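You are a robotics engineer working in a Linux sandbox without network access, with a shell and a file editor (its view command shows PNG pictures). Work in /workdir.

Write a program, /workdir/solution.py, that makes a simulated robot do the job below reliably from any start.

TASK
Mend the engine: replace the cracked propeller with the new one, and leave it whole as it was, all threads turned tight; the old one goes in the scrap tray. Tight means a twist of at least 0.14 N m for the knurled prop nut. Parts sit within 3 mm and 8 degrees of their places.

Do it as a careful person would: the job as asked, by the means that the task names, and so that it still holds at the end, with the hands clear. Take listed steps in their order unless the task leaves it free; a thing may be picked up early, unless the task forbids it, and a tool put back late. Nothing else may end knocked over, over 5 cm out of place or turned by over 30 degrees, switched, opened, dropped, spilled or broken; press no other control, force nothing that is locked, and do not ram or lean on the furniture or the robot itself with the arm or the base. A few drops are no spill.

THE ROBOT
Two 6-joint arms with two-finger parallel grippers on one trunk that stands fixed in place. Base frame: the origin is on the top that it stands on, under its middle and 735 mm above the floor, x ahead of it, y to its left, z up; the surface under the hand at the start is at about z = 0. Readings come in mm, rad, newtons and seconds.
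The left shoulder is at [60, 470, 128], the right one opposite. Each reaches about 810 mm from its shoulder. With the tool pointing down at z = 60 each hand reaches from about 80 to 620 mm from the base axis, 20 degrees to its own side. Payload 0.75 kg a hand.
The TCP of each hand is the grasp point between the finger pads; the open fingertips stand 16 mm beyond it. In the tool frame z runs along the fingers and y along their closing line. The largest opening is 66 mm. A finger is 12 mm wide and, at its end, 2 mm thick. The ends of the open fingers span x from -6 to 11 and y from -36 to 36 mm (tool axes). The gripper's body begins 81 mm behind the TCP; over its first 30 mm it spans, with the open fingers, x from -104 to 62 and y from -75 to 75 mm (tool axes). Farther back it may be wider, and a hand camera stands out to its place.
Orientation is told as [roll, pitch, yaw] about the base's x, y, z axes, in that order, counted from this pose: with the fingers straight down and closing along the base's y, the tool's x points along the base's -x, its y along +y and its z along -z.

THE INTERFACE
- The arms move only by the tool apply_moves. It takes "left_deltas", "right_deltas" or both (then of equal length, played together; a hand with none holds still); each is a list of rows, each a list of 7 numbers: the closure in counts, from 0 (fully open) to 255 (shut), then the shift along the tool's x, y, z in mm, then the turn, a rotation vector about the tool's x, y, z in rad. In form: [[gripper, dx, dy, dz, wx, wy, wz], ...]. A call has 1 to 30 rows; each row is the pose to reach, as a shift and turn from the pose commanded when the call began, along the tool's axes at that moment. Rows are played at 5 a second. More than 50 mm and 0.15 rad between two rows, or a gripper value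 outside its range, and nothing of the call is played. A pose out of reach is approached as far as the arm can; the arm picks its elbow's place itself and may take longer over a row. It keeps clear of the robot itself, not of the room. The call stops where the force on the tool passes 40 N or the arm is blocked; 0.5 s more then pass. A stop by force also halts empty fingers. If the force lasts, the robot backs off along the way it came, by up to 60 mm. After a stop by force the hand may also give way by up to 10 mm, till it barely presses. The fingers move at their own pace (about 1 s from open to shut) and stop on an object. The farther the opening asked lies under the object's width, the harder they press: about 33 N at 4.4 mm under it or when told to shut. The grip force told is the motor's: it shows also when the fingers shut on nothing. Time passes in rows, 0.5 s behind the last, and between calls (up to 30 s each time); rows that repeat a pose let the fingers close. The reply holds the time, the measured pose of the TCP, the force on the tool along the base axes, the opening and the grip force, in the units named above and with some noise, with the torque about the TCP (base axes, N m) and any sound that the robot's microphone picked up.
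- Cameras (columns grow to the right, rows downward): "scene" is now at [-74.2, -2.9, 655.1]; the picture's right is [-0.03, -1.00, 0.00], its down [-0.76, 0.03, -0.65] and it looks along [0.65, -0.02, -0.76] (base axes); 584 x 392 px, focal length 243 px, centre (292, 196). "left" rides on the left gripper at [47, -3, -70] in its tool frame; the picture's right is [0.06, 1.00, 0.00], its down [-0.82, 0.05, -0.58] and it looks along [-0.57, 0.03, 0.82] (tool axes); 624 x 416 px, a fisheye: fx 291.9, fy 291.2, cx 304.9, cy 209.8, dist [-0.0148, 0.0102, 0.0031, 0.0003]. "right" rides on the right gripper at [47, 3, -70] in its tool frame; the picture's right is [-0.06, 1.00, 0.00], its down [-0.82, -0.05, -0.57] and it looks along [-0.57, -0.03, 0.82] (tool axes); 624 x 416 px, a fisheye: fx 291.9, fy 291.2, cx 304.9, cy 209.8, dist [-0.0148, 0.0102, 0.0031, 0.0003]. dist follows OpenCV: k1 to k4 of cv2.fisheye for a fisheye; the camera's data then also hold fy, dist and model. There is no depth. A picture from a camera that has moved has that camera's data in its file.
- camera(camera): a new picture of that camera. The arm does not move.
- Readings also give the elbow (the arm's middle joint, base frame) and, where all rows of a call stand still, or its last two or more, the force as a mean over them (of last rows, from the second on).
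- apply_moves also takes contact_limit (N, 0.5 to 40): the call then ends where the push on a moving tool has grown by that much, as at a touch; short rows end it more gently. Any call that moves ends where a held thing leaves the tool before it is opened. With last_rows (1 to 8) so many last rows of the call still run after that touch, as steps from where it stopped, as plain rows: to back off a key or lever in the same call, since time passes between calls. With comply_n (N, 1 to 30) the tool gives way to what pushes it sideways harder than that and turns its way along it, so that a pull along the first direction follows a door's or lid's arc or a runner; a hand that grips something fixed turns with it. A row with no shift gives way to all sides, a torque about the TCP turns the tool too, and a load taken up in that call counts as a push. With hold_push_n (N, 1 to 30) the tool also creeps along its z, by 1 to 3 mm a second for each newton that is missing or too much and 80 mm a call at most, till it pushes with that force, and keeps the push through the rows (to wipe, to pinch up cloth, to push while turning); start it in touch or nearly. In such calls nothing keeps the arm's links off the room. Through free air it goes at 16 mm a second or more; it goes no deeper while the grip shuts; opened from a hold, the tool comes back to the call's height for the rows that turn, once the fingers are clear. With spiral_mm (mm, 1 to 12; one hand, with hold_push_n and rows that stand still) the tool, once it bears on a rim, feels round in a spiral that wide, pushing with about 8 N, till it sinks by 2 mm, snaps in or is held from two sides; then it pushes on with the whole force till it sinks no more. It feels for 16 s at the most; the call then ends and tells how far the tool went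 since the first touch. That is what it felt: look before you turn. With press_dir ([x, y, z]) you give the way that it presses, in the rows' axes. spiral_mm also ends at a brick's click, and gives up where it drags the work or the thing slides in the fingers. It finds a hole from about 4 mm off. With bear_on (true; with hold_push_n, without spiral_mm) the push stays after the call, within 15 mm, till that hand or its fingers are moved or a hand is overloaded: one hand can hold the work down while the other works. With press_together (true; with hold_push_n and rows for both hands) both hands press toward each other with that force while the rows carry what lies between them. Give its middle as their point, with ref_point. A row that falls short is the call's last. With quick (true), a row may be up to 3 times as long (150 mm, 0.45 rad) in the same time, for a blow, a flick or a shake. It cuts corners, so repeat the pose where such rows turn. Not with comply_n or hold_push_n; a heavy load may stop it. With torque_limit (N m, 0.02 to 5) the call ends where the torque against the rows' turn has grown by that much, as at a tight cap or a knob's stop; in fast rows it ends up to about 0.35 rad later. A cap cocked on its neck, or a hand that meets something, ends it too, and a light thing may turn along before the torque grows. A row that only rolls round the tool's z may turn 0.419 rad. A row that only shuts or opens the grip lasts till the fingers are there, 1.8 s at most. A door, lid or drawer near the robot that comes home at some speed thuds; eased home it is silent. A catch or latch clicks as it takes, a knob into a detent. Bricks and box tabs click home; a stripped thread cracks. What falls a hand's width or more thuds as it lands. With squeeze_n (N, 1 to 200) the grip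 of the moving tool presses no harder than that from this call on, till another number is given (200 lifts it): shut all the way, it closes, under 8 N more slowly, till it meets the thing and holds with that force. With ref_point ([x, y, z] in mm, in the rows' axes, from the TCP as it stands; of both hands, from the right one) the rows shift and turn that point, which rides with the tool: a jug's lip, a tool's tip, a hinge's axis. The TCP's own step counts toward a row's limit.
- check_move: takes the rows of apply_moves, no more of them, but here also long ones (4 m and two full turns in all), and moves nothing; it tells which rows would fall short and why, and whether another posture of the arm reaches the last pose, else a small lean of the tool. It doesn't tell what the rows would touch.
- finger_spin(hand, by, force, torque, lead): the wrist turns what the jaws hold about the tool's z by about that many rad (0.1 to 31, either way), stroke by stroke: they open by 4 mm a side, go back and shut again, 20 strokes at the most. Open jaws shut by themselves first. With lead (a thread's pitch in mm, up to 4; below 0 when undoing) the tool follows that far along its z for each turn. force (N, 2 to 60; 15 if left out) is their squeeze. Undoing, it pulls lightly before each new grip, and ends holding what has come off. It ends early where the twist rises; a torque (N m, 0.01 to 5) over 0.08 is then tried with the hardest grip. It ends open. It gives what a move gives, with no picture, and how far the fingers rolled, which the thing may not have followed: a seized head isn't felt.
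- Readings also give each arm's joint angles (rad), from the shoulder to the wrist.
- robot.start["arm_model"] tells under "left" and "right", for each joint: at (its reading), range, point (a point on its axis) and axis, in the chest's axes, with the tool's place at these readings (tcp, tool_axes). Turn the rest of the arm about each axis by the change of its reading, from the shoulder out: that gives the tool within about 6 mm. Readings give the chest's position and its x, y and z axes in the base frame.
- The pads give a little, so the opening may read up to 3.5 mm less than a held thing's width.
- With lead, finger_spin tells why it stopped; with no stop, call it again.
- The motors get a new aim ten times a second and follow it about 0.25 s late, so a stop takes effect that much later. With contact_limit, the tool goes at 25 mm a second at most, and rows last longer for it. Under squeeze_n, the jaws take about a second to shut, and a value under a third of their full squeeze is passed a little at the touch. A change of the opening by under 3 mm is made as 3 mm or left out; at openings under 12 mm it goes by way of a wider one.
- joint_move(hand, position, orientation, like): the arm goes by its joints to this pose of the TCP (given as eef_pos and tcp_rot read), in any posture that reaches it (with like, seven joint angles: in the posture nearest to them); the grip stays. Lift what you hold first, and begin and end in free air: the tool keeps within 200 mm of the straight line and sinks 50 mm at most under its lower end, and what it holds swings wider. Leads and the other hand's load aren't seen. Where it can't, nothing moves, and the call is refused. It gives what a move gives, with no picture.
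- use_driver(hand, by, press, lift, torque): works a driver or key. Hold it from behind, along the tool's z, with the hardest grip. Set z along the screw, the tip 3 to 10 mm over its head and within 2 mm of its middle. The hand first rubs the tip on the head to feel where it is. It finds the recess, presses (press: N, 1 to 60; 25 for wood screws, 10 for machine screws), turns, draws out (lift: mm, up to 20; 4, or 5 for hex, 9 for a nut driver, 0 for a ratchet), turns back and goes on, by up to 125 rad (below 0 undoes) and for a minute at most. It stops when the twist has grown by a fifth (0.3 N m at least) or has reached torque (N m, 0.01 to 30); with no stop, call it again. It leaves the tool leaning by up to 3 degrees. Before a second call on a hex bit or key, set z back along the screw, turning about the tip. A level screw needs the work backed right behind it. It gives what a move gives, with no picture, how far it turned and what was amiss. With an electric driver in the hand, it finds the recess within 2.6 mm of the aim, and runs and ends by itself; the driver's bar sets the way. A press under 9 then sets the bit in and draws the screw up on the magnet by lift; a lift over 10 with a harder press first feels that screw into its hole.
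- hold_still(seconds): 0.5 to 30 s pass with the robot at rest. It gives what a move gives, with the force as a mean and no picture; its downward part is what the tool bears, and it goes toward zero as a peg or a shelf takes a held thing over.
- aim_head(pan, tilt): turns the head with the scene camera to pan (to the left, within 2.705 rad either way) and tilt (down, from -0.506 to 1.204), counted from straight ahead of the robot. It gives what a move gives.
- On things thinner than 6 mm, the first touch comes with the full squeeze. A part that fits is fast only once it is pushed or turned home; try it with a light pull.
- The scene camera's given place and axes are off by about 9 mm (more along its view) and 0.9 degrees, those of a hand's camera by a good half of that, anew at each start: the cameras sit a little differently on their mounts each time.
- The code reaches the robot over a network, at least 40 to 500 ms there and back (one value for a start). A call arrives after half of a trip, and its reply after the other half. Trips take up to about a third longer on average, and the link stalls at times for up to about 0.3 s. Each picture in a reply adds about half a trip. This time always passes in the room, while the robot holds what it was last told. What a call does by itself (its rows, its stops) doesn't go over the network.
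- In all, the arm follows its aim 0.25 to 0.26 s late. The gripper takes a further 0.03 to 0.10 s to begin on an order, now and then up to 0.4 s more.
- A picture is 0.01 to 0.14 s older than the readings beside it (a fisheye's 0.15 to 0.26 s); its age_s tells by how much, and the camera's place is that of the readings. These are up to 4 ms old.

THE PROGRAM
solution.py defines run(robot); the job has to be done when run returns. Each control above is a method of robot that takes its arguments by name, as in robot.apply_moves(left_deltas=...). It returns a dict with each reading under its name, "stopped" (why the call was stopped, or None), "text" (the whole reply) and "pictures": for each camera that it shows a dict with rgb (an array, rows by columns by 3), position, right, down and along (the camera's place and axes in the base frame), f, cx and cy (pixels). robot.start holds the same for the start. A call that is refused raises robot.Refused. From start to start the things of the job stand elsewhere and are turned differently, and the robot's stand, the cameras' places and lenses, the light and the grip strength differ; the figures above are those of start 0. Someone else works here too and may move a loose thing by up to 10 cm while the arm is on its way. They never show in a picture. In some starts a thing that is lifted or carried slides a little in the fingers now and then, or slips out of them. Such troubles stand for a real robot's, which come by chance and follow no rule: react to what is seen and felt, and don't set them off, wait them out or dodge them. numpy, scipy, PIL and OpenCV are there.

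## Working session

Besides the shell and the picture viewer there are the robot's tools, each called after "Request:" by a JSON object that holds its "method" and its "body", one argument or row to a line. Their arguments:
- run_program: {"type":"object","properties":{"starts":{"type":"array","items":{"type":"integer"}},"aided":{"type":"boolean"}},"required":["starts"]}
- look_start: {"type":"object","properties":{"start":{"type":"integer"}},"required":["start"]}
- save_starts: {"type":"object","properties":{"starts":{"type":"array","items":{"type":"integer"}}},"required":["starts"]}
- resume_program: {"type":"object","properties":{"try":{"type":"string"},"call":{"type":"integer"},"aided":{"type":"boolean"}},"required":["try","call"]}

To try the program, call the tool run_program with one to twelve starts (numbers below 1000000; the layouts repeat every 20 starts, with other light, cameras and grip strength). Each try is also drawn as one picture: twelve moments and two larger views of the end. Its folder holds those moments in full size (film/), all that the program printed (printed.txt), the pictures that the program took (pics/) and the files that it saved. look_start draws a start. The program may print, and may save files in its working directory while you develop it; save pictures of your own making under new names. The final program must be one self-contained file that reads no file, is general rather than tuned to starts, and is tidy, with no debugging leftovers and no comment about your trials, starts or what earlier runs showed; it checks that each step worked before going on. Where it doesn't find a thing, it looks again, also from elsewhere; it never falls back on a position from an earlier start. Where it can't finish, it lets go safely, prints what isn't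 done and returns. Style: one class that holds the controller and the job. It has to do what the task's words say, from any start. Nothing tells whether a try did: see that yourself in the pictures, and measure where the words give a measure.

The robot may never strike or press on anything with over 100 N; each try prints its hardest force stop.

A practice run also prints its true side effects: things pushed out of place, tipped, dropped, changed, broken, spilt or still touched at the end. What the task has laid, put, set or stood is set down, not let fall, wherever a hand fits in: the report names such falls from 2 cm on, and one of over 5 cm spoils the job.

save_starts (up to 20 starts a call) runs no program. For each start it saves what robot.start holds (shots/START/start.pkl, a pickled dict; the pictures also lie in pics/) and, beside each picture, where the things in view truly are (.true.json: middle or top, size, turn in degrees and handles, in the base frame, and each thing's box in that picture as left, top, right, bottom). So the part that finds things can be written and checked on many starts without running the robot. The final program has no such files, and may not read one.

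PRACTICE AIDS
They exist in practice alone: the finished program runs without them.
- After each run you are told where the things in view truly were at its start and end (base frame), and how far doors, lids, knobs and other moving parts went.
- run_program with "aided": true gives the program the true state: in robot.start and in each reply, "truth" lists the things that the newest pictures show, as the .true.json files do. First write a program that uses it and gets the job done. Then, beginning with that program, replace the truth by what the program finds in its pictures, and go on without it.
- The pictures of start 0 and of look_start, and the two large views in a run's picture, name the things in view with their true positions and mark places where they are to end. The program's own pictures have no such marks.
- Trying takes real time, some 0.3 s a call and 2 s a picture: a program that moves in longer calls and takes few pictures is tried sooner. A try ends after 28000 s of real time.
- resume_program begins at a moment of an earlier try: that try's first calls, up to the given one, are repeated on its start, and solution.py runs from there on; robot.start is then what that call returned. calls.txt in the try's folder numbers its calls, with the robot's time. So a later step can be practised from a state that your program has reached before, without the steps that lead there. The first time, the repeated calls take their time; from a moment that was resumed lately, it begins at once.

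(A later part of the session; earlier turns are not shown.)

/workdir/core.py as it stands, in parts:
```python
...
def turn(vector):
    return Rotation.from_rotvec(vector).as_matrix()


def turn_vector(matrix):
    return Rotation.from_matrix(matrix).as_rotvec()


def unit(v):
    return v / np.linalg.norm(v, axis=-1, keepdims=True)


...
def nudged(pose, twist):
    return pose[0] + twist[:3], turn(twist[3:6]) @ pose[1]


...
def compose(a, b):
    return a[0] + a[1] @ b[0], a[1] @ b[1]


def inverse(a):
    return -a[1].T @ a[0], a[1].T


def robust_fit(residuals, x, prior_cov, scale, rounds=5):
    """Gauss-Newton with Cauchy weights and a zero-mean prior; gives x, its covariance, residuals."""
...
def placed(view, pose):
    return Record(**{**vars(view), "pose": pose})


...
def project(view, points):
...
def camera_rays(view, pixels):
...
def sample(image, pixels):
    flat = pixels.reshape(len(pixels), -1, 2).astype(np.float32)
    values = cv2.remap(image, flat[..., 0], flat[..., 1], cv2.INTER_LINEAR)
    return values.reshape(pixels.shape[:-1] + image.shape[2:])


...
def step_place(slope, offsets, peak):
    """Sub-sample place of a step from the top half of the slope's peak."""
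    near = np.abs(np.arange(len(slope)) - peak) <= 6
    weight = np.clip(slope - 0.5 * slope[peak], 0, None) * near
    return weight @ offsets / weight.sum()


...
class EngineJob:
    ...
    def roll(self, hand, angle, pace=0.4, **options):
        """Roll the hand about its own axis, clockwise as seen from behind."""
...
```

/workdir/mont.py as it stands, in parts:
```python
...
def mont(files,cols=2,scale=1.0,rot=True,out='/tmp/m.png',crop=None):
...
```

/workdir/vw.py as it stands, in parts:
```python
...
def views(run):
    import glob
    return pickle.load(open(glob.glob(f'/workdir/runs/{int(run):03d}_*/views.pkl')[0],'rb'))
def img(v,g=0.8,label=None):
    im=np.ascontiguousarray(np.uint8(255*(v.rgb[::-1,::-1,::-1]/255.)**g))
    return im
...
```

```bash
cd /workdir; cat dev.py; echo ------; cat solution.py; echo ------; cat vw.py; echo -----; cat mont.py; cat pl.sh
```

```text
import sys,pickle,os,time
sys.path.insert(0,'/workdir')
from core import *
import core
np.set_printoptions(suppress=True,precision=2,linewidth=170)
class Spy:
    def __init__(s,robot,n=0): s._r=robot; s.n=n; s.start=robot.start; s.Refused=robot.Refused; s.log=[]; s.verbose=True
    def __getattr__(s,k):
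        f=getattr(s._r,k)
        def g(**a):
            o=f(**a); s.n+=1
            if 'truth' in o: s.truth=o['truth']
            s.log.append((s.n,k,a,{x:y for x,y in o.items() if x!='pictures'}))
            if s.verbose and k!='camera':
                h=a.get('hand') or ('left' if 'left_deltas' in a else 'right')
                extra=[l for l in o['text'].split('\n') if not l.startswith(('left','right','chest','head','clock'))]
                opt={x:y for x,y in a.items() if 'deltas' not in x}
                print(f"  #{s.n} {k[:5]} {h[0]} {o[h+'_eef_pos']} {o[h+'_tcp_rot']} F{o[h+'_force']} Tz{o[h+'_ft_torque'][2]} op{o[h+'_opening']} g{o[h+'_grip_force']}",opt or '',o['stopped'] or '',extra or '')
            return o
        return g
class Dev(EngineJob):
    def __init__(s,robot,resume=None):
        if resume:
            s.__dict__.update(pickle.load(open('/workdir/runs/'+resume+'.pkl','rb'))); s.robot=Spy(robot,s.ncall); s.views=[]
        else:
            super().__init__(Spy(robot)); s.views=[]
    def mark(s,name):
        s.ncall=s.robot.n
        pickle.dump({k:v for k,v in s.__dict__.items() if k not in('robot','views')},open(name+'.pkl','wb')); print('MARK',name,s.ncall)
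    def locate(s,hand,view):
        v=super().locate(hand,view)
        s.views.append(Record(**{k:x for k,x in vars(v).items() if k not in('masks','mat_layers')},hand=hand.name,n=s.robot.n,now={k:x for k,x in s.now.items() if k!='pictures'},holding=hand.holding))
        print(f' view{len(s.views)-1} #{s.robot.n} {hand.name} sup {v.support} surprise',v.surprise[:3],np.degrees(v.surprise[3:]),'tool',v.tool[0],np.degrees(turn_vector(v.tool[1]@DOWN)))
        return v
    def tr(s,*names):
        for t in getattr(s.robot,'truth',[]):
            if 'centre' in t and any(n in t['name'] for n in names): print('   TRUTH',t)
    def dump(s):
        pickle.dump(s.views,open('views.pkl','wb')); pickle.dump(s.robot.log,open('log.pkl','wb'))
    def boot(s):
        st=s.robot.start
        print('board',s.find_board(view_of(st['pictures']['scene'])),s.board[0],np.degrees(turn_vector(s.board[1])))
        for n,h in s.hands.items():
            v=view_of(st['pictures'][n]); print(s.calibrate_mount(h,v),twist_between(h.nominal,h.mount)); s.locate(h,v)

def sink(j,h,xy,Y,g,z,step=3,n=30,f=6.5):
    for k in range(n):
        p=j.true_pose(h); here=p[0]+p[1]@g
        e=np.r_[np.array(xy)[:2]-here[:2],0]
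        fz=j.now[h.name+'_force'][2]
        print('    sink',here-np.r_[xy[:2],0],'Fz',fz)
        if here[2]<=z: return True
        if k>1 and fz>f: return False
        j.play(h,nudged(h.command,np.r_[j.board[1]@(0.5*e+[0,0,-step]),0,0,0]),step=3)
def rise(j,h,z):
    while j.true_pose(h)[0][2]<z: j.play(h,nudged(h.command,np.r_[0,0,min(25,max(6,z-j.true_pose(h)[0][2])),0,0,0.]),step=5)
------
import sys; sys.path.insert(0,'/workdir')
from dev import *
def run(robot):
    j=Dev(robot,'019_start0/p'); L,R=j.hands['left'],j.hands['right']
    Y=upright(np.pi/2)
    try:
        j.robot.verbose=False
        S=np.array([-41,0,0]); C=np.array([-70.8,-275.8,0]); g=np.array([3.,0,0])
        rise(j,R,165); j.set_grip(R,66); j.move(R,S+[0,-30,180],Y); j.look(R); j.move(R,C+[0,0,180],Y); j.look(R)
        j.move(R,C+[0,0,110]-Y@g,Y); j.look(R); j.tr('cone')
        sink(j,R,C,Y,g,35,step=5); j.look(R); j.set_grip(R,0); j.look(R); j.tr('cone'); rise(j,R,60)
        j.move(R,C+[0,0,195],Y); j.look(R); j.move(R,S+[0,-60,190],Y); j.look(R); j.move(R,S+[0,0,190]-Y@g,Y); j.look(R); j.tr('cone'); j.mark('q')
        sink(j,R,S,Y,g,120); j.look(R); j.tr('cone','new','stand'); j.mark('r')
        j.robot.verbose=True
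        for i in range(14):
            j.play(R,nudged(R.command,np.r_[0,0,-3,0,0,0.]),step=3)
            if 'heard' in j.now['text'] or j.now['right_force'][2]>28: break
        j.look(R); j.tr('cone','new','stand'); j.mark('s')
        j.set_grip(R,66); rise(j,R,200); j.look(R); j.tr('cone','new','stand')
    finally: j.dump()
------
import sys
from dev import *
from mont import mont
def views(run):
    import glob
    return pickle.load(open(glob.glob(f'/workdir/runs/{int(run):03d}_*/views.pkl')[0],'rb'))
def img(v,g=0.8,label=None):
    im=np.ascontiguousarray(np.uint8(255*(v.rgb[::-1,::-1,::-1]/255.)**g))
    return im
def rect(v,c,z,half=40,res=5,g=0.7):
    a=np.arange(-half*res,half*res+1)/res
    X,Yy=np.meshgrid(a,-a)
    P=np.stack([c[0]+X,c[1]+Yy,np.full_like(X,z)],-1)
    im=sample(v.rgb,project(v,P))
    return np.ascontiguousarray(np.uint8(255*(im[...,::-1]/255.)**g))
def ring(im,r,half=40,res=5,col=(0,255,0),c=(0,0)):
    for t in np.arange(0,6.28,0.2): cv2.circle(im,(int(round((half+c[0]+r*np.cos(t))*res)),int(round((half-c[1]-r*np.sin(t))*res))),1,col,-1)
    return im
if __name__=='__main__':
    V=views(sys.argv[1]); ids=eval(sys.argv[2]); sc=float(sys.argv[3]) if len(sys.argv)>3 else 1
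    crop=eval(sys.argv[4]) if len(sys.argv)>4 else (0,0,624,416)
    ims=[]
    for i in ids:
        im=np.ascontiguousarray(img(V[i])[crop[1]:crop[3],crop[0]:crop[2]]); im=cv2.resize(im,None,fx=sc,fy=sc,interpolation=cv2.INTER_CUBIC if sc>1 else cv2.INTER_AREA); cv2.putText(im,str(i),(3,16),0,0.6,(0,255,255),2); ims.append(im)
    mont(ims,max(1,min(len(ims),1400//ims[0].shape[1])))
-----
import sys,cv2,numpy as np,glob
def mont(files,cols=2,scale=1.0,rot=True,out='/tmp/m.png',crop=None):
    ims=[]
    for f in files:
        im=cv2.imread(f) if isinstance(f,str) else f
        if isinstance(f,str) and rot and ('left' in f or 'right' in f): im=cv2.rotate(im,cv2.ROTATE_180)
        if crop: im=im[crop[1]:crop[3],crop[0]:crop[2]]
        im=cv2.resize(im,None,fx=scale,fy=scale,interpolation=cv2.INTER_CUBIC if scale>1 else cv2.INTER_AREA)
        if isinstance(f,str): cv2.putText(im,f.split('/')[-1][:-4],(3,14),0,0.5,(0,255,255),1)
        ims.append(im)
    H=max(i.shape[0] for i in ims);W=max(i.shape[1] for i in ims)
    ims=[cv2.copyMakeBorder(i,0,H-i.shape[0],0,W-i.shape[1],0) for i in ims]
    while len(ims)%cols: ims.append(ims[0]*0)
    cv2.imwrite(out,np.vstack([np.hstack(ims[i:i+cols]) for i in range(0,len(ims),cols)]))
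if __name__=='__main__':
    import argparse
    a=argparse.ArgumentParser();a.add_argument('f',nargs='+');a.add_argument('-c',type=int,default=2);a.add_argument('-s',type=float,default=1);a.add_argument('-n',action='store_true');a.add_argument('-o',default='/tmp/m.png');a.add_argument('-x',type=int,nargs=4)
    a=a.parse_args();mont(a.f,a.c,a.s,not a.n,a.o,a.x)
#!/bin/bash
# compact print of a run's log
d=$(ls -d /workdir/runs/$(printf %03d $1)_*); sed "s/'size[^]]*\], //; s/TRUTH {'name': /T /; s/surprise.*tool/tool/" $d/printed.txt | cut -c1-${2:-130}
```

```bash
cd /workdir; python - <<'E'
from vw import *
for r in [5,7,8,9,10,11,12,13,15,16,17,18,19,20]:
    try: V=views(r)
    except Exception as e: print(r,'none'); continue
    print('run',r,[(i,v.hand[0],tuple(np.round(v.tool[0]).astype(int)),int(v.now[v.hand+'_opening']) if hasattr(v,'now') else None) for i,v in enumerate(V)].__repr__().replace('np.int64','').replace(' ','').replace('((','(').replace('),(','|')[:900])
E
cat shots/0/pics/*scene*.true.json | head -c 3000
```

```text
run 5 [(0,'l',(-43|136|282)),66|1,'r',(-117|-127|302)),66|2,'r',(-63|-120|234)),66|3,'r',(-40|-93|211)),66|4,'r',(-45|-1|203)),66|5,'r',(-40|0|200)),66|6,'r',(-40|1|168)),66|7,'r',(-41|-2|127)),66|8,'r',(-40|-2|127)),54|9,'r',(-41|-2|161)),54|10,'r',(-40|-1|186)),54|11,'r',(-42|-148|180)),54|12,'r',(-70|-281|55)),54|13,'r',(-69|-278|34)),54|14,'r',(-72|-282|125)),65|15,'r',(-41|1|176)),65|16,'r',(-41|2|174)),65|17,'r',(-91|0|140)),65)]
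run 7 [(0,'r',(-40|-1|170)),35|1,'r',(-40|1|148)),35|2,'r',(-42|-2|110)),65|3,'r',(-43|-1|136)),65|4,'r',(-43|-2|140)),25)]
run 8 [(0,'r',(-38|-3|148)),21|1,'r',(-39|0|148)),34|2,'r',(-39|0|147)),21|3,'r',(-40|0|151)),34|4,'r',(-40|1|152)),21|5,'r',(-40|0|153)),34|6,'r',(-40|0|152)),21|7,'r',(-40|-1|153)),34|8,'r',(-40|0|151)),21|9,'r',(-41|0|152)),34)]
run 9 [(0,'r',(-40|-2|153)),21|1,'r',(-41|-1|152)),34|2,'r',(-40|-1|149)),21|3,'r',(-42|-2|150)),34|4,'r',(-40|-2|157)),21|5,'r',(-39|-1|158)),34|6,'r',(-40|-1|157)),21|7,'r',(-40|-1|155)),34|8,'r',(-40|-1|150)),21|9,'r',(-39|-1|151)),34|10,'r',(-40|-1|157)),21|11,'r',(-40|-1|160)),34|12,'r',(-40|-1|159)),21|13,'r',(-40|-1|157)),34|14,'r',(-40|-1|155)),21|15,'r',(-41|-2|156)),34|16,'r',(-40|-1|158)),21|17,'r',(-41|-2|158)),34)]
run 10 [(0,'r',(-41|-1|151)),34|1,'r',(-40|-1|153)),21|2,'r',(-41|-2|187)),21|3,'r',(5|-233|176)),21|4,'r',(5|-232|59)),21|5,'r',(6|-232|31)),21|6,'r',(1|-239|80)),40|7,'r',(-42|-47|181)),40|8,'r',(-41|3|166)),44|9,'r',(-41|3|135)),44|10,'r',(-41|2|135)),27|11,'r',(-41|1|187)),27|12,'r',(5|-290|179)),27|13,'r',(5|-288|58)),27|14,'r',(4|-289|28)),27|15,'r',(2|-291|82)),43|16,'r',(0|-280|191)),43)]
run 11 [(0,'l',(-40|152|223)),42|1,'l',(-44|41|190)),42|2,'l',(-44|10|169)),42|3,'l',(-40|8|169)),42|4,'l',(-42|7|124)),41|5,'l',(-40|7|124)),23|6,'l',(-41|10|155)),23|7,'l',(88|213|176)),23|8,'l',(91|212|72)),23|9,'l',(91|209|31)),23|10,'l',(88|214|96)),37|11,'l',(1|252|219)),37)]
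run 12 [(0,'r',(-42|-39|180)),43|1,'r',(-39|0|165)),43|2,'r',(71|-219|142)),43|3,'r',(72|-218|71)),43|4,'r',(69|-217|68)),43|5,'r',(69|-218|37)),43|6,'r',(69|-218|36)),23|7,'r',(65|-221|62)),23|8,'r',(68|-217|173)),23|9,'r',(-43|6|177)),23|10,'r',(-42|4|172)),23)]
run 13 [(0,'r',(-42|5|168)),23|1,'r',(-39|5|169)),23|2,'r',(-44|5|169)),23|3,'r',(-41|7|160)),23|4,'r',(-41|3|167)),23|5,'r',(-39|4|170)),23)]
run 15 [(0,'r',(-41|4|148)),23|1,'r',(-41|4|149)),23|2,'r',(-42|6|159)),23|3,'r',(-42|7|158)),23|4,'r',(-41|5|152)),23|5,'r',(-39|6|158)),23|6,'r',(-44|6|158)),23|7,'r',(-41|8|158)),23|8,'r',(-41|4|151)),23|9,'r',(-38|5|158)),23|10,'r',(-42|1|158)),23)]
run 16 [(0,'r',(-40|4|126)),23|1,'r',(-42|3|169)),35|2,'r',(-41|-36|166)),35|3,'r',(4|-290|60)),43|4,'r',(3|-289|28)),43|5,'r',(1|-288|28)),27|6,'r',(0|-290|179)),27|7,'r',(-40|7|177)),27|8,'r',(-41|3|158)),27|9,'r',(-42|2|168)),37|10,'r',(5|-231|67)),37|11,'r',(5|-232|28)),37|12,'r',(2|-232|28)),21|13,'r',(3|-231|177)),21|14,'r',(-41|2|177)),21|15,'r',(-41|1|150)),21)]
run 17 [(0,'r',(-41|6|137)),27|1,'r',(-42|5|168)),37|2,'r',(-41|-38|164)),37|3,'r',(5|-231|62)),37|4,'r',(4|-233|28)),37|5,'r',(3|-232|28)),21|6,'r',(3|-233|173)),21|7,'r',(-42|-1|178)),21|8,'r',(-41|1|150)),21|9,'r',(-41|2|150)),21|10,'r',(-40|1|150)),32|11,'r',(-41|0|152)),32|12,'r',(-41|1|148)),32|13,'r',(-41|2|153)),32|14,'r',(-40|1|148)),32|15,'r',(-42|0|141)),32|16,'r',(-41|1|146)),32)]
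run 18 [(0,'r',(-44|0|142)),21|1,'r',(-42|0|144)),33)]
run 19 [(0,'r',(-42|0|145)),22|1,'r',(-42|0|145)),22|2,'r',(-42|0|145)),22|3,'r',(-42|0|145)),22|4,'r',(-42|-1|146)),33)]
run 20 [(0,'r',(-41|-27|163)),65|1,'r',(-69|-275|174)),65|2,'r',(-71|-273|108)),65|3,'r',(-70|-272|34)),65|4,'r',(-71|-273|33)),51|5,'r',(-70|-275|186)),51|6,'r',(-43|-60|184)),51|7,'r',(-40|5|186)),51|8,'r',(-42|3|128)),54|9,'r',(-42|3|127)),54|10,'r',(-40|1|201)),65)]
{"time_s": 0.0, "things": [{"name": "engine stand", "centre": [327.0, -10.0, 77.0], "size": [150.0, 114.0, 130.0], "yaw": -89.0, "tilt": 0, "foot_top_z": [12.0, 142.0], "box": [269, 217, 320, 251]}, {"name": "new propeller", "centre": [442.0, -229.0, 26.0], "size": [228.0, 25.0, 12.0], "yaw": -89.0, "tilt": 0, "foot_top_z": [20.0, 32.0], "box": [324, 199, 391, 207]}, {"name": "spinner cone", "centre": [329.0, -10.0, 140.0], "size": [56.0, 56.0, 67.0], "yaw": -89.0, "tilt": 0, "foot_top_z": [106.0, 173.0], "box": [284, 200, 304, 225]}, {"name": "cracked propeller", "centre": [329.0, -10.0, 115.0], "size": [228.0, 25.0, 12.0], "yaw": -89.0, "tilt": 0, "foot_top_z": [109.0, 121.0], "box": [253, 211, 334, 218]}, {"name": "scrap tray", "top": [457.0, 196.0, 16.0], "size": [264.0, 79.0], "yaw": -89.0}, {"name": "scrap tray", "centre": [457.0, 196.0, 23.0], "size": [270.0, 85.0, 22.0], "yaw": -89.0, "tilt": 0, "foot_top_z": [12.0, 34.0], "box": [190, 190, 273, 215]}, {"name": "teal project board", "centre": [369.0, -10.0, 14.0], "size": [700.0, 300.0, 27.0], "yaw": -89.0, "tilt": 0, "foot_top_z": [0.0, 27.0], "box": [172, 188, 417, 274]}, {"name": "engine leaflet", "centre": [646.0, -109.0, 133.0], "size": [420.0, 193.0, 265.0], "yaw": -90.0, "tilt": 0, "foot_top_z": [0.0, 265.0], "box": [258, 98, 376, 186]}]}
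```

View /workdir/start0/pics/000_scene.png

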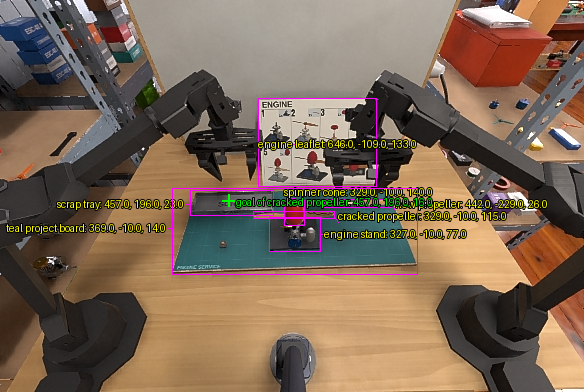

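```bash
cd /workdir; python - <<'E'
from vw import *
sel=[(5,2),(5,3),(5,4),(5,6),(5,14),(5,15)]
ims=[]
for r,i in sel:
    im=img(views(r)[i]); cv2.putText(im,f'{r}:{i}',(3,16),0,0.6,(0,255,255),2); ims.append(im)
mont(ims,2)
E
```

```text
(no output)
```

View /tmp/m.png

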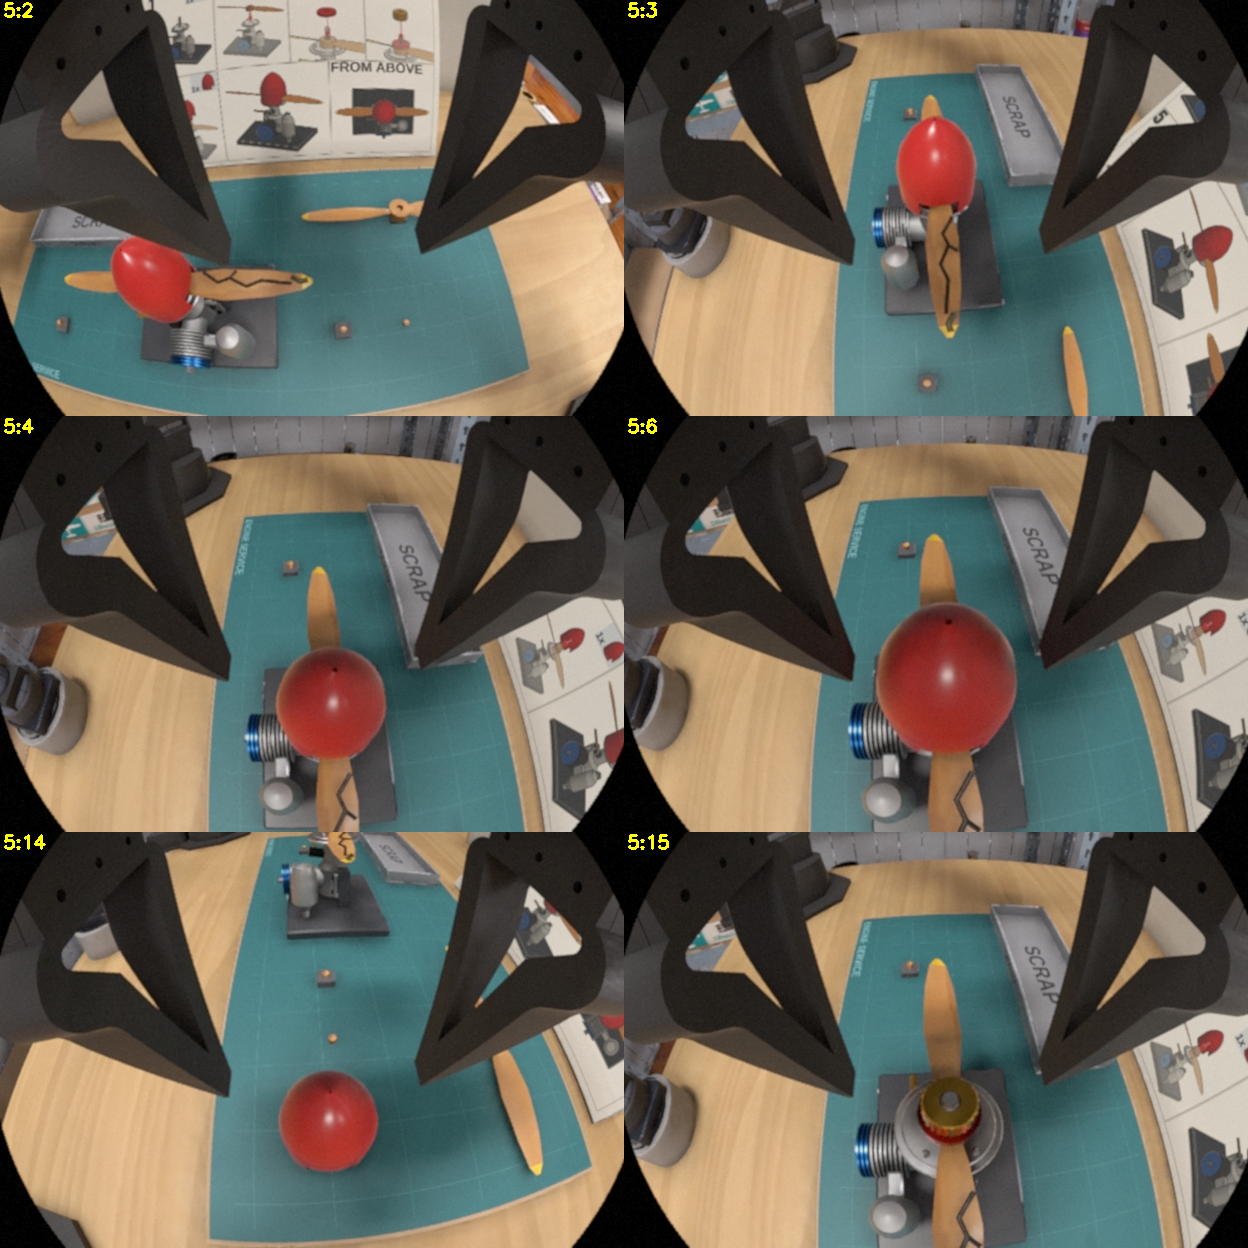

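```bash
cd /workdir; python - <<'E'
from vw import *
sel=[(10,2),(10,6),(10,8),(10,11),(10,15),(12,1),(12,3),(12,8),(12,10),(16,1),(16,6),(16,7),(17,1),(17,6),(17,7),(20,5)]
ims=[]
for r,i in sel:
    im=img(views(r)[i])[150:416,170:470].copy(); cv2.putText(im,f'{r}:{i}',(3,16),0,0.6,(0,255,255),2); ims.append(im)
mont(ims,4,1.15)
E
```

```text
(no output)
```

View /tmp/m.png

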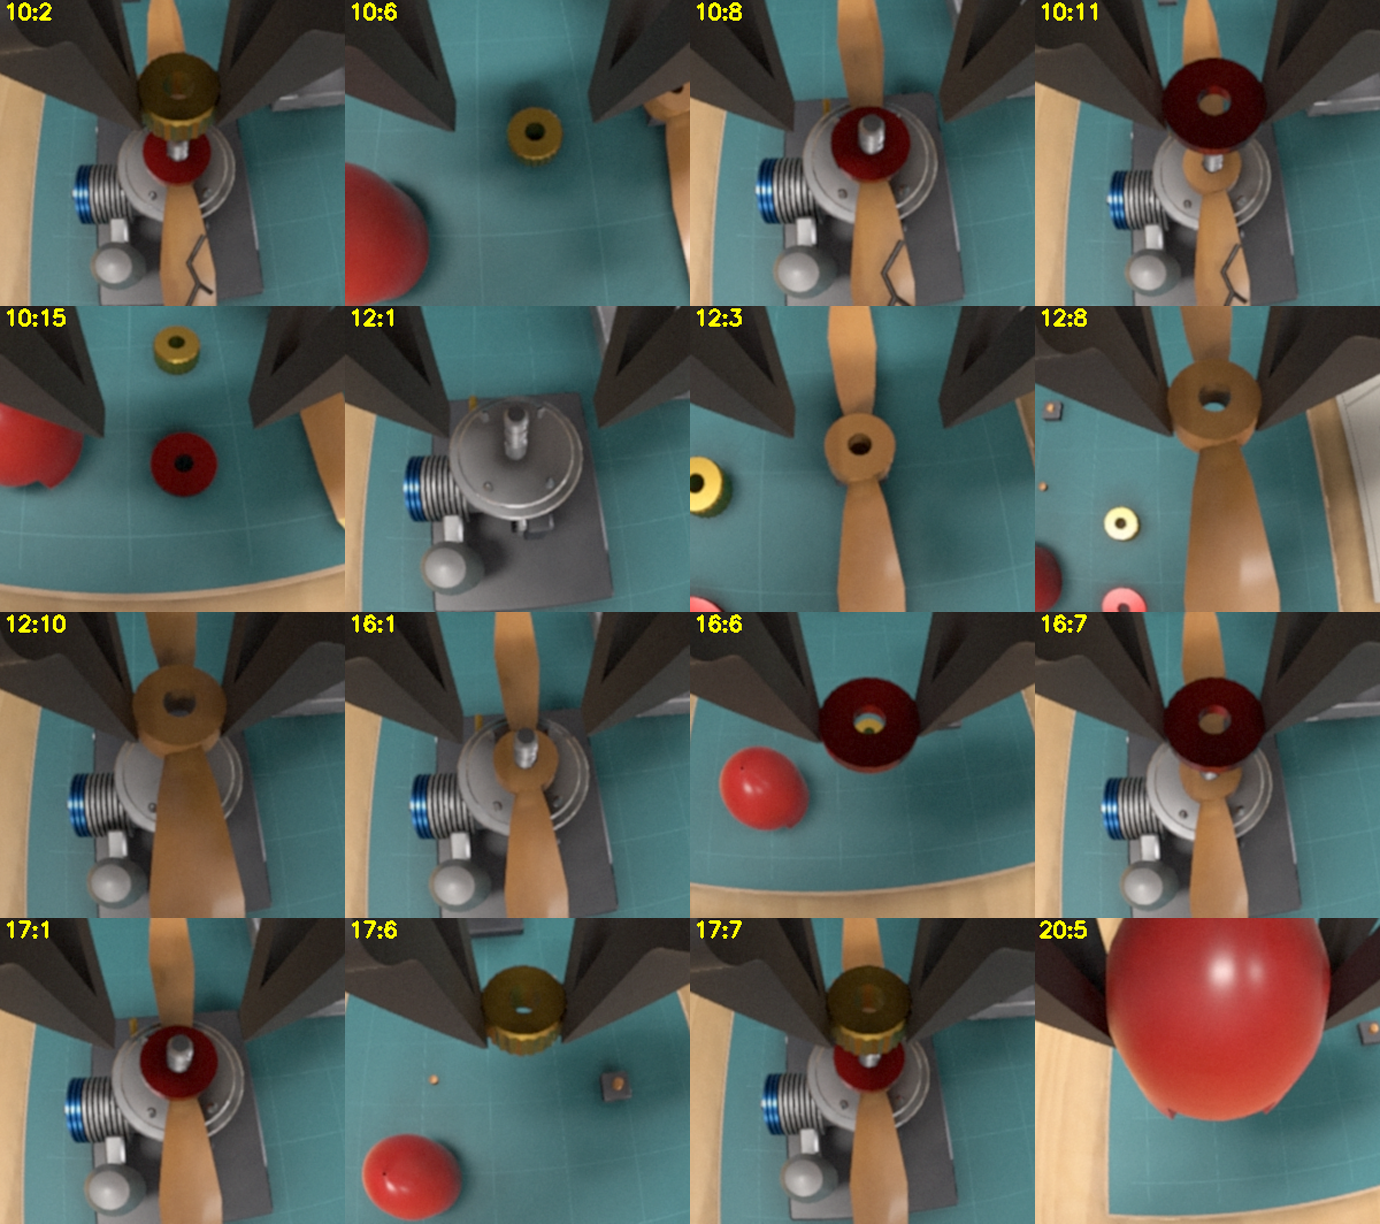

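```bash
cd /workdir; cat > pv.py <<'E'
from core import *
from core import np, cv2

def lathe(*profile):
    """Points on a round solid from (radius, height) pairs."""
    a = np.linspace(0, 2 * np.pi, 60, endpoint=False)
    return np.vstack([np.c_[r * np.cos(a), r * np.sin(a), np.full_like(a, z)] for r, z in profile])

def slab(half_x, half_y, height):
    return np.array([(x, y, z) for x in (-half_x, half_x) for y in (-half_y, half_y) for z in (0, height)], float)

def blade(side, S):
    return np.array([(side * edge * half, side * r, z + edge * rise) for r, half, rise, z in S for edge in (1, -1)], float)

def tints(view):
    if not hasattr(view, "tints"):
        hue, strength, value = np.moveaxis(cv2.cvtColor(cv2.GaussianBlur(view.rgb.astype(np.float32), (0, 0), 0.8) + 1, cv2.COLOR_RGB2HSV), 2, 0)
        def band(low, high, least):
            return ((hue - low) % 360 < high - low) & (strength > least) & (value > 14)
        teal = band(140, 215, 0.17)
        view.tints = dict(teal=teal, red=band(-25, 14, 0.36), orange=band(17, 58, 0.38), brass=band(30, 135, 0.36), grey=~teal)
    return view.tints

def silhouette(view, cloud):
    """Evenly spaced points on the outline of a convex cloud, with the direction of the outline at each."""
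    rays = cloud - view.pose[0]
    ahead = unit(rays.mean(0))
    flat = (rays / (rays @ ahead)[:, None]) @ np.linalg.svd(ahead[None])[2][1:].T
    corners = cloud[cv2.convexHull(np.float32(1000 * flat), returnPoints=False).ravel()]
    sides = np.roll(corners, -1, 0) - corners
    pixels = project(view, corners)
    run = np.r_[0, np.linalg.norm(np.roll(pixels, -1, 0) - pixels, axis=1).cumsum()]
    at = np.interp(np.arange(1, run[-1], max(3, run[-1] / 120)), run, np.arange(len(run)))
    side = at.astype(int)
    return corners[side] + sides[side] * (at - side)[:, None], unit(sides[side])

def outline_marks(view, solids, tint, reach):
    """Rays to the part's outline near where it is expected, with a point and direction of each one's edge."""
    found, count = [], 0
    offsets = np.arange(-reach - 4, reach + 4.01, 0.5)
    for cloud in solids:
        points, along = silhouette(view, cloud)
        pixels = project(view, points)
        tangent = unit(project(view, points + 0.1 * along) - pixels)
        normal = tangent[:, ::-1] * [1, -1]
        normal *= np.sign(((project(view, points + 0.01 * (points - cloud.mean(0))) - pixels) * normal).sum(1))[:, None]
        grid = (pixels[:, None, None] + offsets[:, None, None] * normal[:, None, None] + np.arange(-1, 2)[:, None] * tangent[:, None, None])
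        shown = ((grid > 1) & (grid < np.array(view.rgb.shape[1::-1]) - 2)).all((1, 2, 3))
        count += shown.sum()
        if not shown.any(): continue
        inside = sample(np.float32(tints(view)[tint]), grid[shown]).mean(2)
        slopes = np.linalg.norm(np.gradient(sample(cv2.GaussianBlur(view.rgb.astype(np.float32),(0,0),0.7), grid[shown]).mean(2), axis=1), axis=2)
        for k, member, slope in zip(np.flatnonzero(shown), inside, slopes):
            step = np.correlate(member, [1] * 6 + [0] * 5 + [-1] * 6, "valid") / 6
            score = np.where(step > 0.7, slope[8:-8], 0) / (1 + (offsets[8:-8] / reach) ** 2)
            if score.max() > 1:
                pixel = pixels[k] + normal[k] * step_place(slope, offsets, 8 + score.argmax())
                found.append(np.r_[camera_rays(view, pixel), points[k], along[k]])
    return np.array(found).reshape(-1, 9), count

def part_fit(view, solids, tint, guess, slack, reaches=(14, 8, 4, 3, 3)):
    cov = np.diag(np.square(slack)); x = np.zeros(6)
    def seen(x):
        return compose(inverse(nudged(guess, x)), view.pose)
    def errors(x):
        place, axes = seen(x)
        return view.focal[0] * ((marks[:, :3] @ axes.T) * unit(np.cross(marks[:, 3:6] - place, marks[:, 6:]))).sum(1)
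    for reach in reaches:
        marks, count = outline_marks(placed(view, seen(x)), solids, tint, reach)
        if len(marks) < 8:
            return guess, 0, None
        x, fitted, left = robust_fit(errors, x, cov, reach / 6, 3)
    return nudged(guess, x), (np.abs(left) < 1).sum() / count, Record(marks=marks,left=left,cov=fitted,count=count)

def draw(view, solids, pose, info=None, sc=3, pad=25, size=None):
    seen = placed(view, compose(inverse(pose), view.pose))
    P=np.vstack([project(seen,silhouette(seen,c)[0]) for c in solids])
    lo=np.clip(P.min(0)-pad,0,[600,400]).astype(int); hi=np.clip(P.max(0)+pad,10,[624,416]).astype(int)
    if size: sc=size/max(hi-lo)
    im=cv2.resize(np.uint8(255*(view.rgb[lo[1]:hi[1],lo[0]:hi[0],::-1]/255.)**0.7),None,fx=sc,fy=sc,interpolation=cv2.INTER_CUBIC)
    f=lambda p:tuple(np.round((p-lo+0.5)*sc-0.5).astype(int).tolist())
    for p in P: cv2.circle(im,f(p),1,(255,255,255),-1)
    if info is not None:
        M=project(placed(view,(np.zeros(3),np.eye(3))),info.marks[:,:3])
        for p,e in zip(M,info.left): cv2.circle(im,f(p),1,(0,255,0) if abs(e)<1 else (255,0,255),-1)
    return np.ascontiguousarray(im[::-1,::-1])
E
cat > t14.py <<'E'
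from vw import *
from pv import *
import time
PL=[slab(55,75,8)]
ims=[]
for r,ids in [(5,[2,3,4,6,7,10,14,15,16,17]),(10,[0,2,7,8,11]),(11,[0,1,2,6]),(12,[0,1,9,10]),(16,[0,1,2,7,8]),(17,[1,2,7,8]),(20,[0,6,7,10])]:
    V=views(r)
    for i in ids:
        v=V[i]; t=time.time()
        p,s,info=part_fit(v,PL,'grey',(np.array([-40,0,12.]),np.eye(3)),[10,10,.01,1e-4,1e-4,.1])
        print(r,i,p[0][:2],round(np.degrees(turn_vector(p[1])[2]),2),'sup %.2f'%s,info and (np.sqrt(np.diag(info.cov))[:2],round(np.median(np.abs(info.left)),2)),'%.2fs'%(time.time()-t))
        if (r,i) in [(5,3),(5,14),(5,15),(12,0),(12,10),(11,1)]: ims.append(draw(v,PL,p,info,size=460))
mont(ims,3)
E
python t14.py
```

```text
5 2 [-39.49   1.62] 0.31 sup 0.47 (array([0.12, 0.14]), np.float64(0.44)) 0.11s
5 3 [-40.34   2.3 ] -0.0 sup 0.48 (array([0.1 , 0.16]), np.float64(0.6)) 0.11s
5 4 [-40.49   0.21] -0.18 sup 0.38 (array([0.1 , 0.24]), np.float64(1.01)) 0.11s
5 6 [-39.78   0.99] -0.1 sup 0.29 (array([0.11, 0.52]), np.float64(0.78)) 0.09s
5 7 [-40.55  -0.01] 1.24 sup 0.26 (array([ 0.25, 10.  ]), np.float64(0.49)) 0.09s
5 10 [-41.13  -2.74] 1.32 sup 0.34 (array([0.13, 0.26]), np.float64(0.37)) 0.09s
5 14 [-40.16  14.13] -0.02 sup 0.64 (array([0.16, 0.18]), np.float64(0.2)) 0.10s
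5 15 [-40.73   0.48] 0.42 sup 0.57 (array([0.1 , 0.15]), np.float64(0.68)) 0.11s
5 16 [-39.7    0.05] 0.64 sup 0.49 (array([0.09, 0.12]), np.float64(0.53)) 0.11s
5 17 [-36.46  -0.02] 0.09 sup 0.43 (array([0.2 , 0.12]), np.float64(0.23)) 0.09s
10 0 [-40.22   0.35] 2.09 sup 0.35 (array([0.11, 0.33]), np.float64(0.53)) 0.10s
10 2 [-39.42  -1.63] 1.5 sup 0.43 (array([0.09, 0.32]), np.float64(0.54)) 0.10s
10 7 [-39.08   2.05] 0.92 sup 0.50 (array([0.1 , 0.11]), np.float64(0.42)) 0.11s
10 8 [-39.63   1.05] 0.52 sup 0.51 (array([0.1 , 0.13]), np.float64(0.59)) 0.10s
10 11 [-39.92   0.95] 1.2 sup 0.47 (array([0.1 , 0.52]), np.float64(0.68)) 0.10s
11 0 [-40.27  -5.56] 0.55 sup 0.65 (array([0.12, 0.13]), np.float64(0.38)) 0.10s
11 1 [-39.48  -1.44] 0.73 sup 0.52 (array([0.1, 0.1]), np.float64(0.4)) 0.10s
11 2 [-39.54  -0.74] 0.65 sup 0.46 (array([0.1 , 0.12]), np.float64(0.6)) 0.10s
11 6 [-39.36   1.58] 0.14 sup 0.23 (array([0.19, 0.13]), np.float64(0.48)) 0.09s
12 0 [-40.28   3.66] 0.97 sup 0.55 (array([0.09, 0.11]), np.float64(0.51)) 0.11s
12 1 [-40.62   3.5 ] 1.29 sup 0.59 (array([0.09, 0.12]), np.float64(0.5)) 0.10s
12 9 [-41.07   2.09] 1.61 sup 0.39 (array([0.1 , 0.48]), np.float64(0.7)) 0.09s
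12 10 [-40.75  -0.03] 1.94 sup 0.41 (array([0.35, 9.99]), np.float64(0.56)) 0.10s
16 0 [-41.52  12.95] 2.3 sup 0.24 (array([0.11, 0.5 ]), np.float64(0.56)) 0.09s
16 1 [-41.23   3.16] 1.59 sup 0.47 (array([0.09, 0.19]), np.float64(0.62)) 0.09s
16 2 [-40.17   3.73] 0.97 sup 0.38 (array([0.1 , 0.12]), np.float64(0.43)) 0.09s
16 7 [-41.43  14.27] 1.57 sup 0.25 (array([0.1 , 0.55]), np.float64(0.68)) 0.09s
16 8 [-41.19   5.45] 2.14 sup 0.36 (array([0.09, 0.32]), np.float64(0.39)) 0.09s
17 1 [-41.     3.13] 1.15 sup 0.43 (array([0.1 , 0.15]), np.float64(0.55)) 0.09s
17 2 [-40.18   3.95] 1.11 sup 0.37 (array([0.11, 0.13]), np.float64(0.44)) 0.10s
17 7 [-40.85   0.91] 1.99 sup 0.40 (array([0.1 , 0.18]), np.float64(0.42)) 0.09s
17 8 [-41.51  12.36] 2.19 sup 0.26 (array([0.1 , 0.52]), np.float64(0.4)) 0.09s
20 0 [-41.35   1.06] -0.3 sup 0.42 (array([0.09, 0.11]), np.float64(0.44)) 0.10s
20 6 [-42.06   1.05] 1.15 sup 0.28 (array([0.23, 0.12]), np.float64(0.33)) 0.09s
20 7 [-42.22  -0.07] 1.91 sup 0.27 (array([0.36, 9.99]), np.float64(0.43)) 0.09s
20 10 [-41.75  -0.44] 1.07 sup 0.53 (array([0.09, 0.32]), np.float64(0.58)) 0.09s
```

View /tmp/m.png

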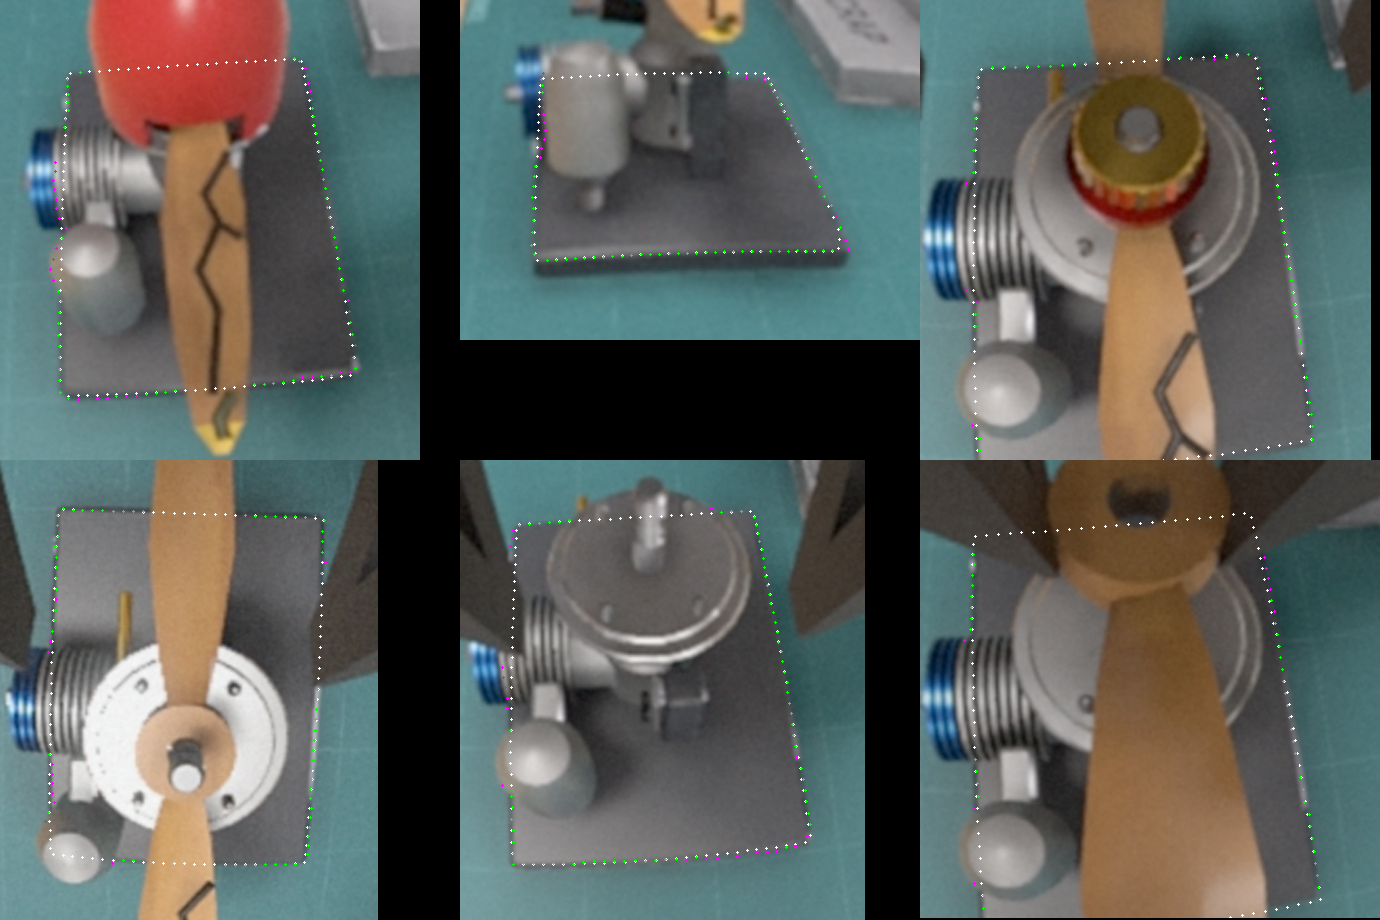

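```bash
cd /workdir; cat > t15.py <<'E'
from vw import *
from pv import *
ims=[]
for r,i in [(12,1),(12,0),(11,1),(5,17),(16,1),(17,1),(16,7),(17,7)]:
    v=views(r)[i]
    c=project(v,[-40,2,112.]).astype(int); s=int(38*292/np.linalg.norm(v.pose[0]-[-40,2,108]))
    im=cv2.getRectSubPix(v.rgb,(2*s,2*s),tuple(c.astype(float)))[::-1,::-1,::-1]
    ims.append(cv2.resize(np.uint8(255*(im/255.)**0.8),(345,345),interpolation=cv2.INTER_CUBIC))
mont(ims,4)
E
python t15.py
```

```text
(no output)
```

View /tmp/m.png

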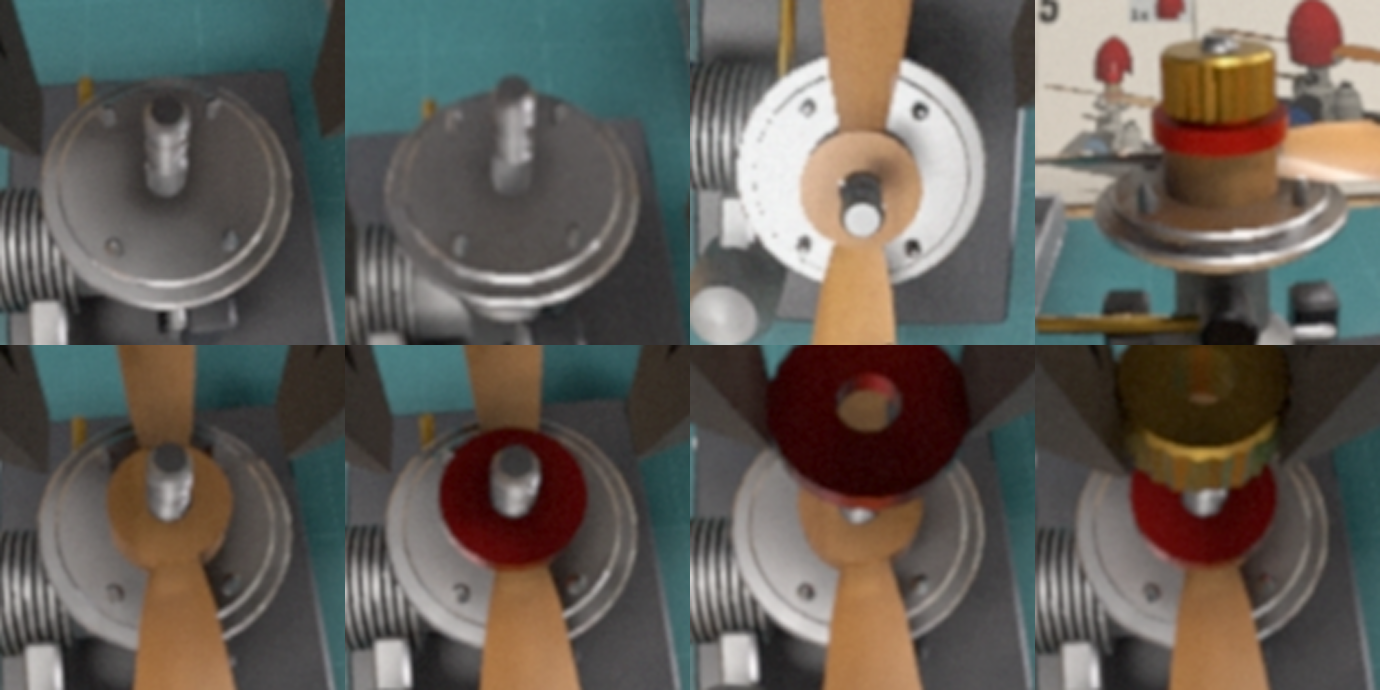

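```bash
cd /workdir; python - <<'E'
import re
s=open('pv.py').read()
old=s[s.index("        inside = sample(np.float32(tints"):s.index("            if score.max() > 1:")]
new='''        slopes = np.gradient(sample(cv2.GaussianBlur(view.rgb.astype(np.float32),(0,0),0.7), grid[shown]).mean(2), axis=1)
        if tint == "bright":
            slopes = np.clip(-slopes.mean(2), 0, None)
            allowed = np.ones_like(slopes[:, 8:-8], bool)
        else:
            slopes = np.linalg.norm(slopes, axis=2)
            inside = sample(np.float32(tints(view)[tint]), grid[shown]).mean(2)
            allowed = np.array([np.correlate(row, [1] * 6 + [0] * 5 + [-1] * 6) > 4.2 for row in inside])
        for k, gate, slope in zip(np.flatnonzero(shown), allowed, slopes):
            score = gate * slope[8:-8] / (1 + (offsets[8:-8] / reach) ** 2)
'''
s=s.replace(old,new)
open('pv.py','w').write(s)
E
cat > cal.py <<'E'
from vw import *
from pv import *
from scipy.optimize import least_squares
import functools
views=functools.lru_cache(None)(views)
def sil_dist(seen,solids,px):
    best=None
    for c in solids:
        pts,al=silhouette(seen,c); P=project(seen,pts); T=unit(project(seen,pts+0.1*al)-P); N=T[:,::-1]*[1,-1]
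        N*=np.sign(((project(seen,pts+0.01*(pts-c.mean(0)))-P)*N).sum(1))[:,None]
        D=px[:,None]-P; d2=(D**2).sum(2); w=np.exp(-(d2-d2.min(1,keepdims=True))/8); d=((D*N).sum(2)*w).sum(1)/w.sum(1)
        best=d if best is None else np.minimum(best,d)
    return best
def calibrate(shape,th,sig,tint,groups,reaches=(8,4,3),show=True):
    """groups: list of (guess pose, slack, [views])"""
    th0=np.array(th,float); sig=np.array(sig,float); n=len(th0)
    x=np.zeros(n+6*len(groups))
    for reach in reaches:
        M=[]
        for gi,(g,sl,vs) in enumerate(groups):
            for v in vs:
                seen=placed(v,compose(inverse(nudged(g,x[n+6*gi:n+6*gi+6]*sl)),v.pose))
                m,c=outline_marks(seen,shape(th0+x[:n]*sig),tint,reach)
                if len(m): M.append((gi,v,project(placed(v,(np.zeros(3),np.eye(3))),m[:,:3])))
        def res(x,parts=False):
            S=shape(th0+x[:n]*sig); out=[]
            for gi,v,px in M:
                g,sl,_=groups[gi]
                out.append(sil_dist(placed(v,compose(inverse(nudged(g,x[n+6*gi:n+6*gi+6]*sl)),v.pose)),S,px)/0.4)
            return out if parts else np.concatenate(out+[x])
        x=least_squares(res,x,loss='cauchy',f_scale=reach/3,diff_step=None,x_scale=1,max_nfev=8,jac=lambda x:np.stack([(res(x+e)-res(x-e))/0.02 for e in 0.01*np.eye(len(x))],1)).x
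    th=th0+x[:n]*sig
    if show:
        print('theta',th,'medres',np.array([np.median(np.abs(r))*0.4 for r in res(x,True)]))
        for gi,(g,sl,vs) in enumerate(groups):
            p=nudged(g,x[n+6*gi:n+6*gi+6]*sl); print('  group',gi,p[0],np.degrees(turn_vector(p[1])))
    return th,[nudged(g,x[n+6*gi:n+6*gi+6]*sl) for gi,(g,sl,vs) in enumerate(groups)]
def VS(*a): return [views(r)[i] for r,ids in a for i in ids]
def at(x,y,z,yaw=0): return np.array([x,y,z],float),turn(UP*yaw)
E
cat > t16.py <<'E'
from cal import *
sl=np.array([3,3,1e-3,1e-5,1e-5,.05])
G=[(at(-40,0,0),sl,VS((5,[15,16,17]))),(at(-40,1,0),sl,VS((10,[7,8,11]),(11,[0,1,2,3]))),(at(-40,3,0),sl,VS((12,[0,1,9,10]))),(at(-40,3,0),sl,VS((16,[1,2,7]),(17,[1,2,7])))]
print('backplate'); calibrate(lambda t:[lathe((t[0],t[1]),(t[0],t[2]))],[28,104,106],[1,2,2],'bright',G,(4,3,2.5))
print('plate'); G[0][2].extend(VS((5,[2,3,4,14])))
calibrate(lambda t:[slab(t[0],t[1],t[3]-t[2])+[0,0,t[2]]],[55,75,17,20],[1,1,3,2],'grey',G,(5,3))
E
time python t16.py
```

```text
backplate
theta [ 27.88 104.49 106.14] medres [0.31 0.28 0.89 0.43 0.18 0.23 0.79 0.74 0.84 0.95 0.25 0.22 0.25 0.28 0.33 0.29 0.22 0.22 0.29 0.4 ]
  group 0 [-40.35  -1.04  -0.  ] [-0.    0.    0.34]
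  group 1 [-39.57  -0.71  -0.  ] [0.   0.   0.11]
  group 2 [-40.65   1.53   0.  ] [-0.    0.   -0.02]
  group 3 [-40.64   1.57   0.  ] [0.   0.   0.21]
plate
theta [54.07 74.14 21.99 24.37] medres [0.61 0.62 0.29 0.47 0.69 1.21 0.32 0.74 0.67 0.67 0.99 0.48 0.47 0.42 0.57 0.41 0.59 0.76 0.6  0.62 0.7  0.52 0.58 0.67]
  group 0 [-40.88  -0.96  -0.  ] [0.   0.   0.18]
  group 1 [-39.57  -0.82   0.  ] [0.   0.   0.84]
  group 2 [-40.58   1.82   0.  ] [0.   0.   1.47]
  group 3 [-40.53   1.48   0.  ] [0.   0.   1.43]
real	0m21.111s
user	0m23.819s
sys	0m0.276s
```

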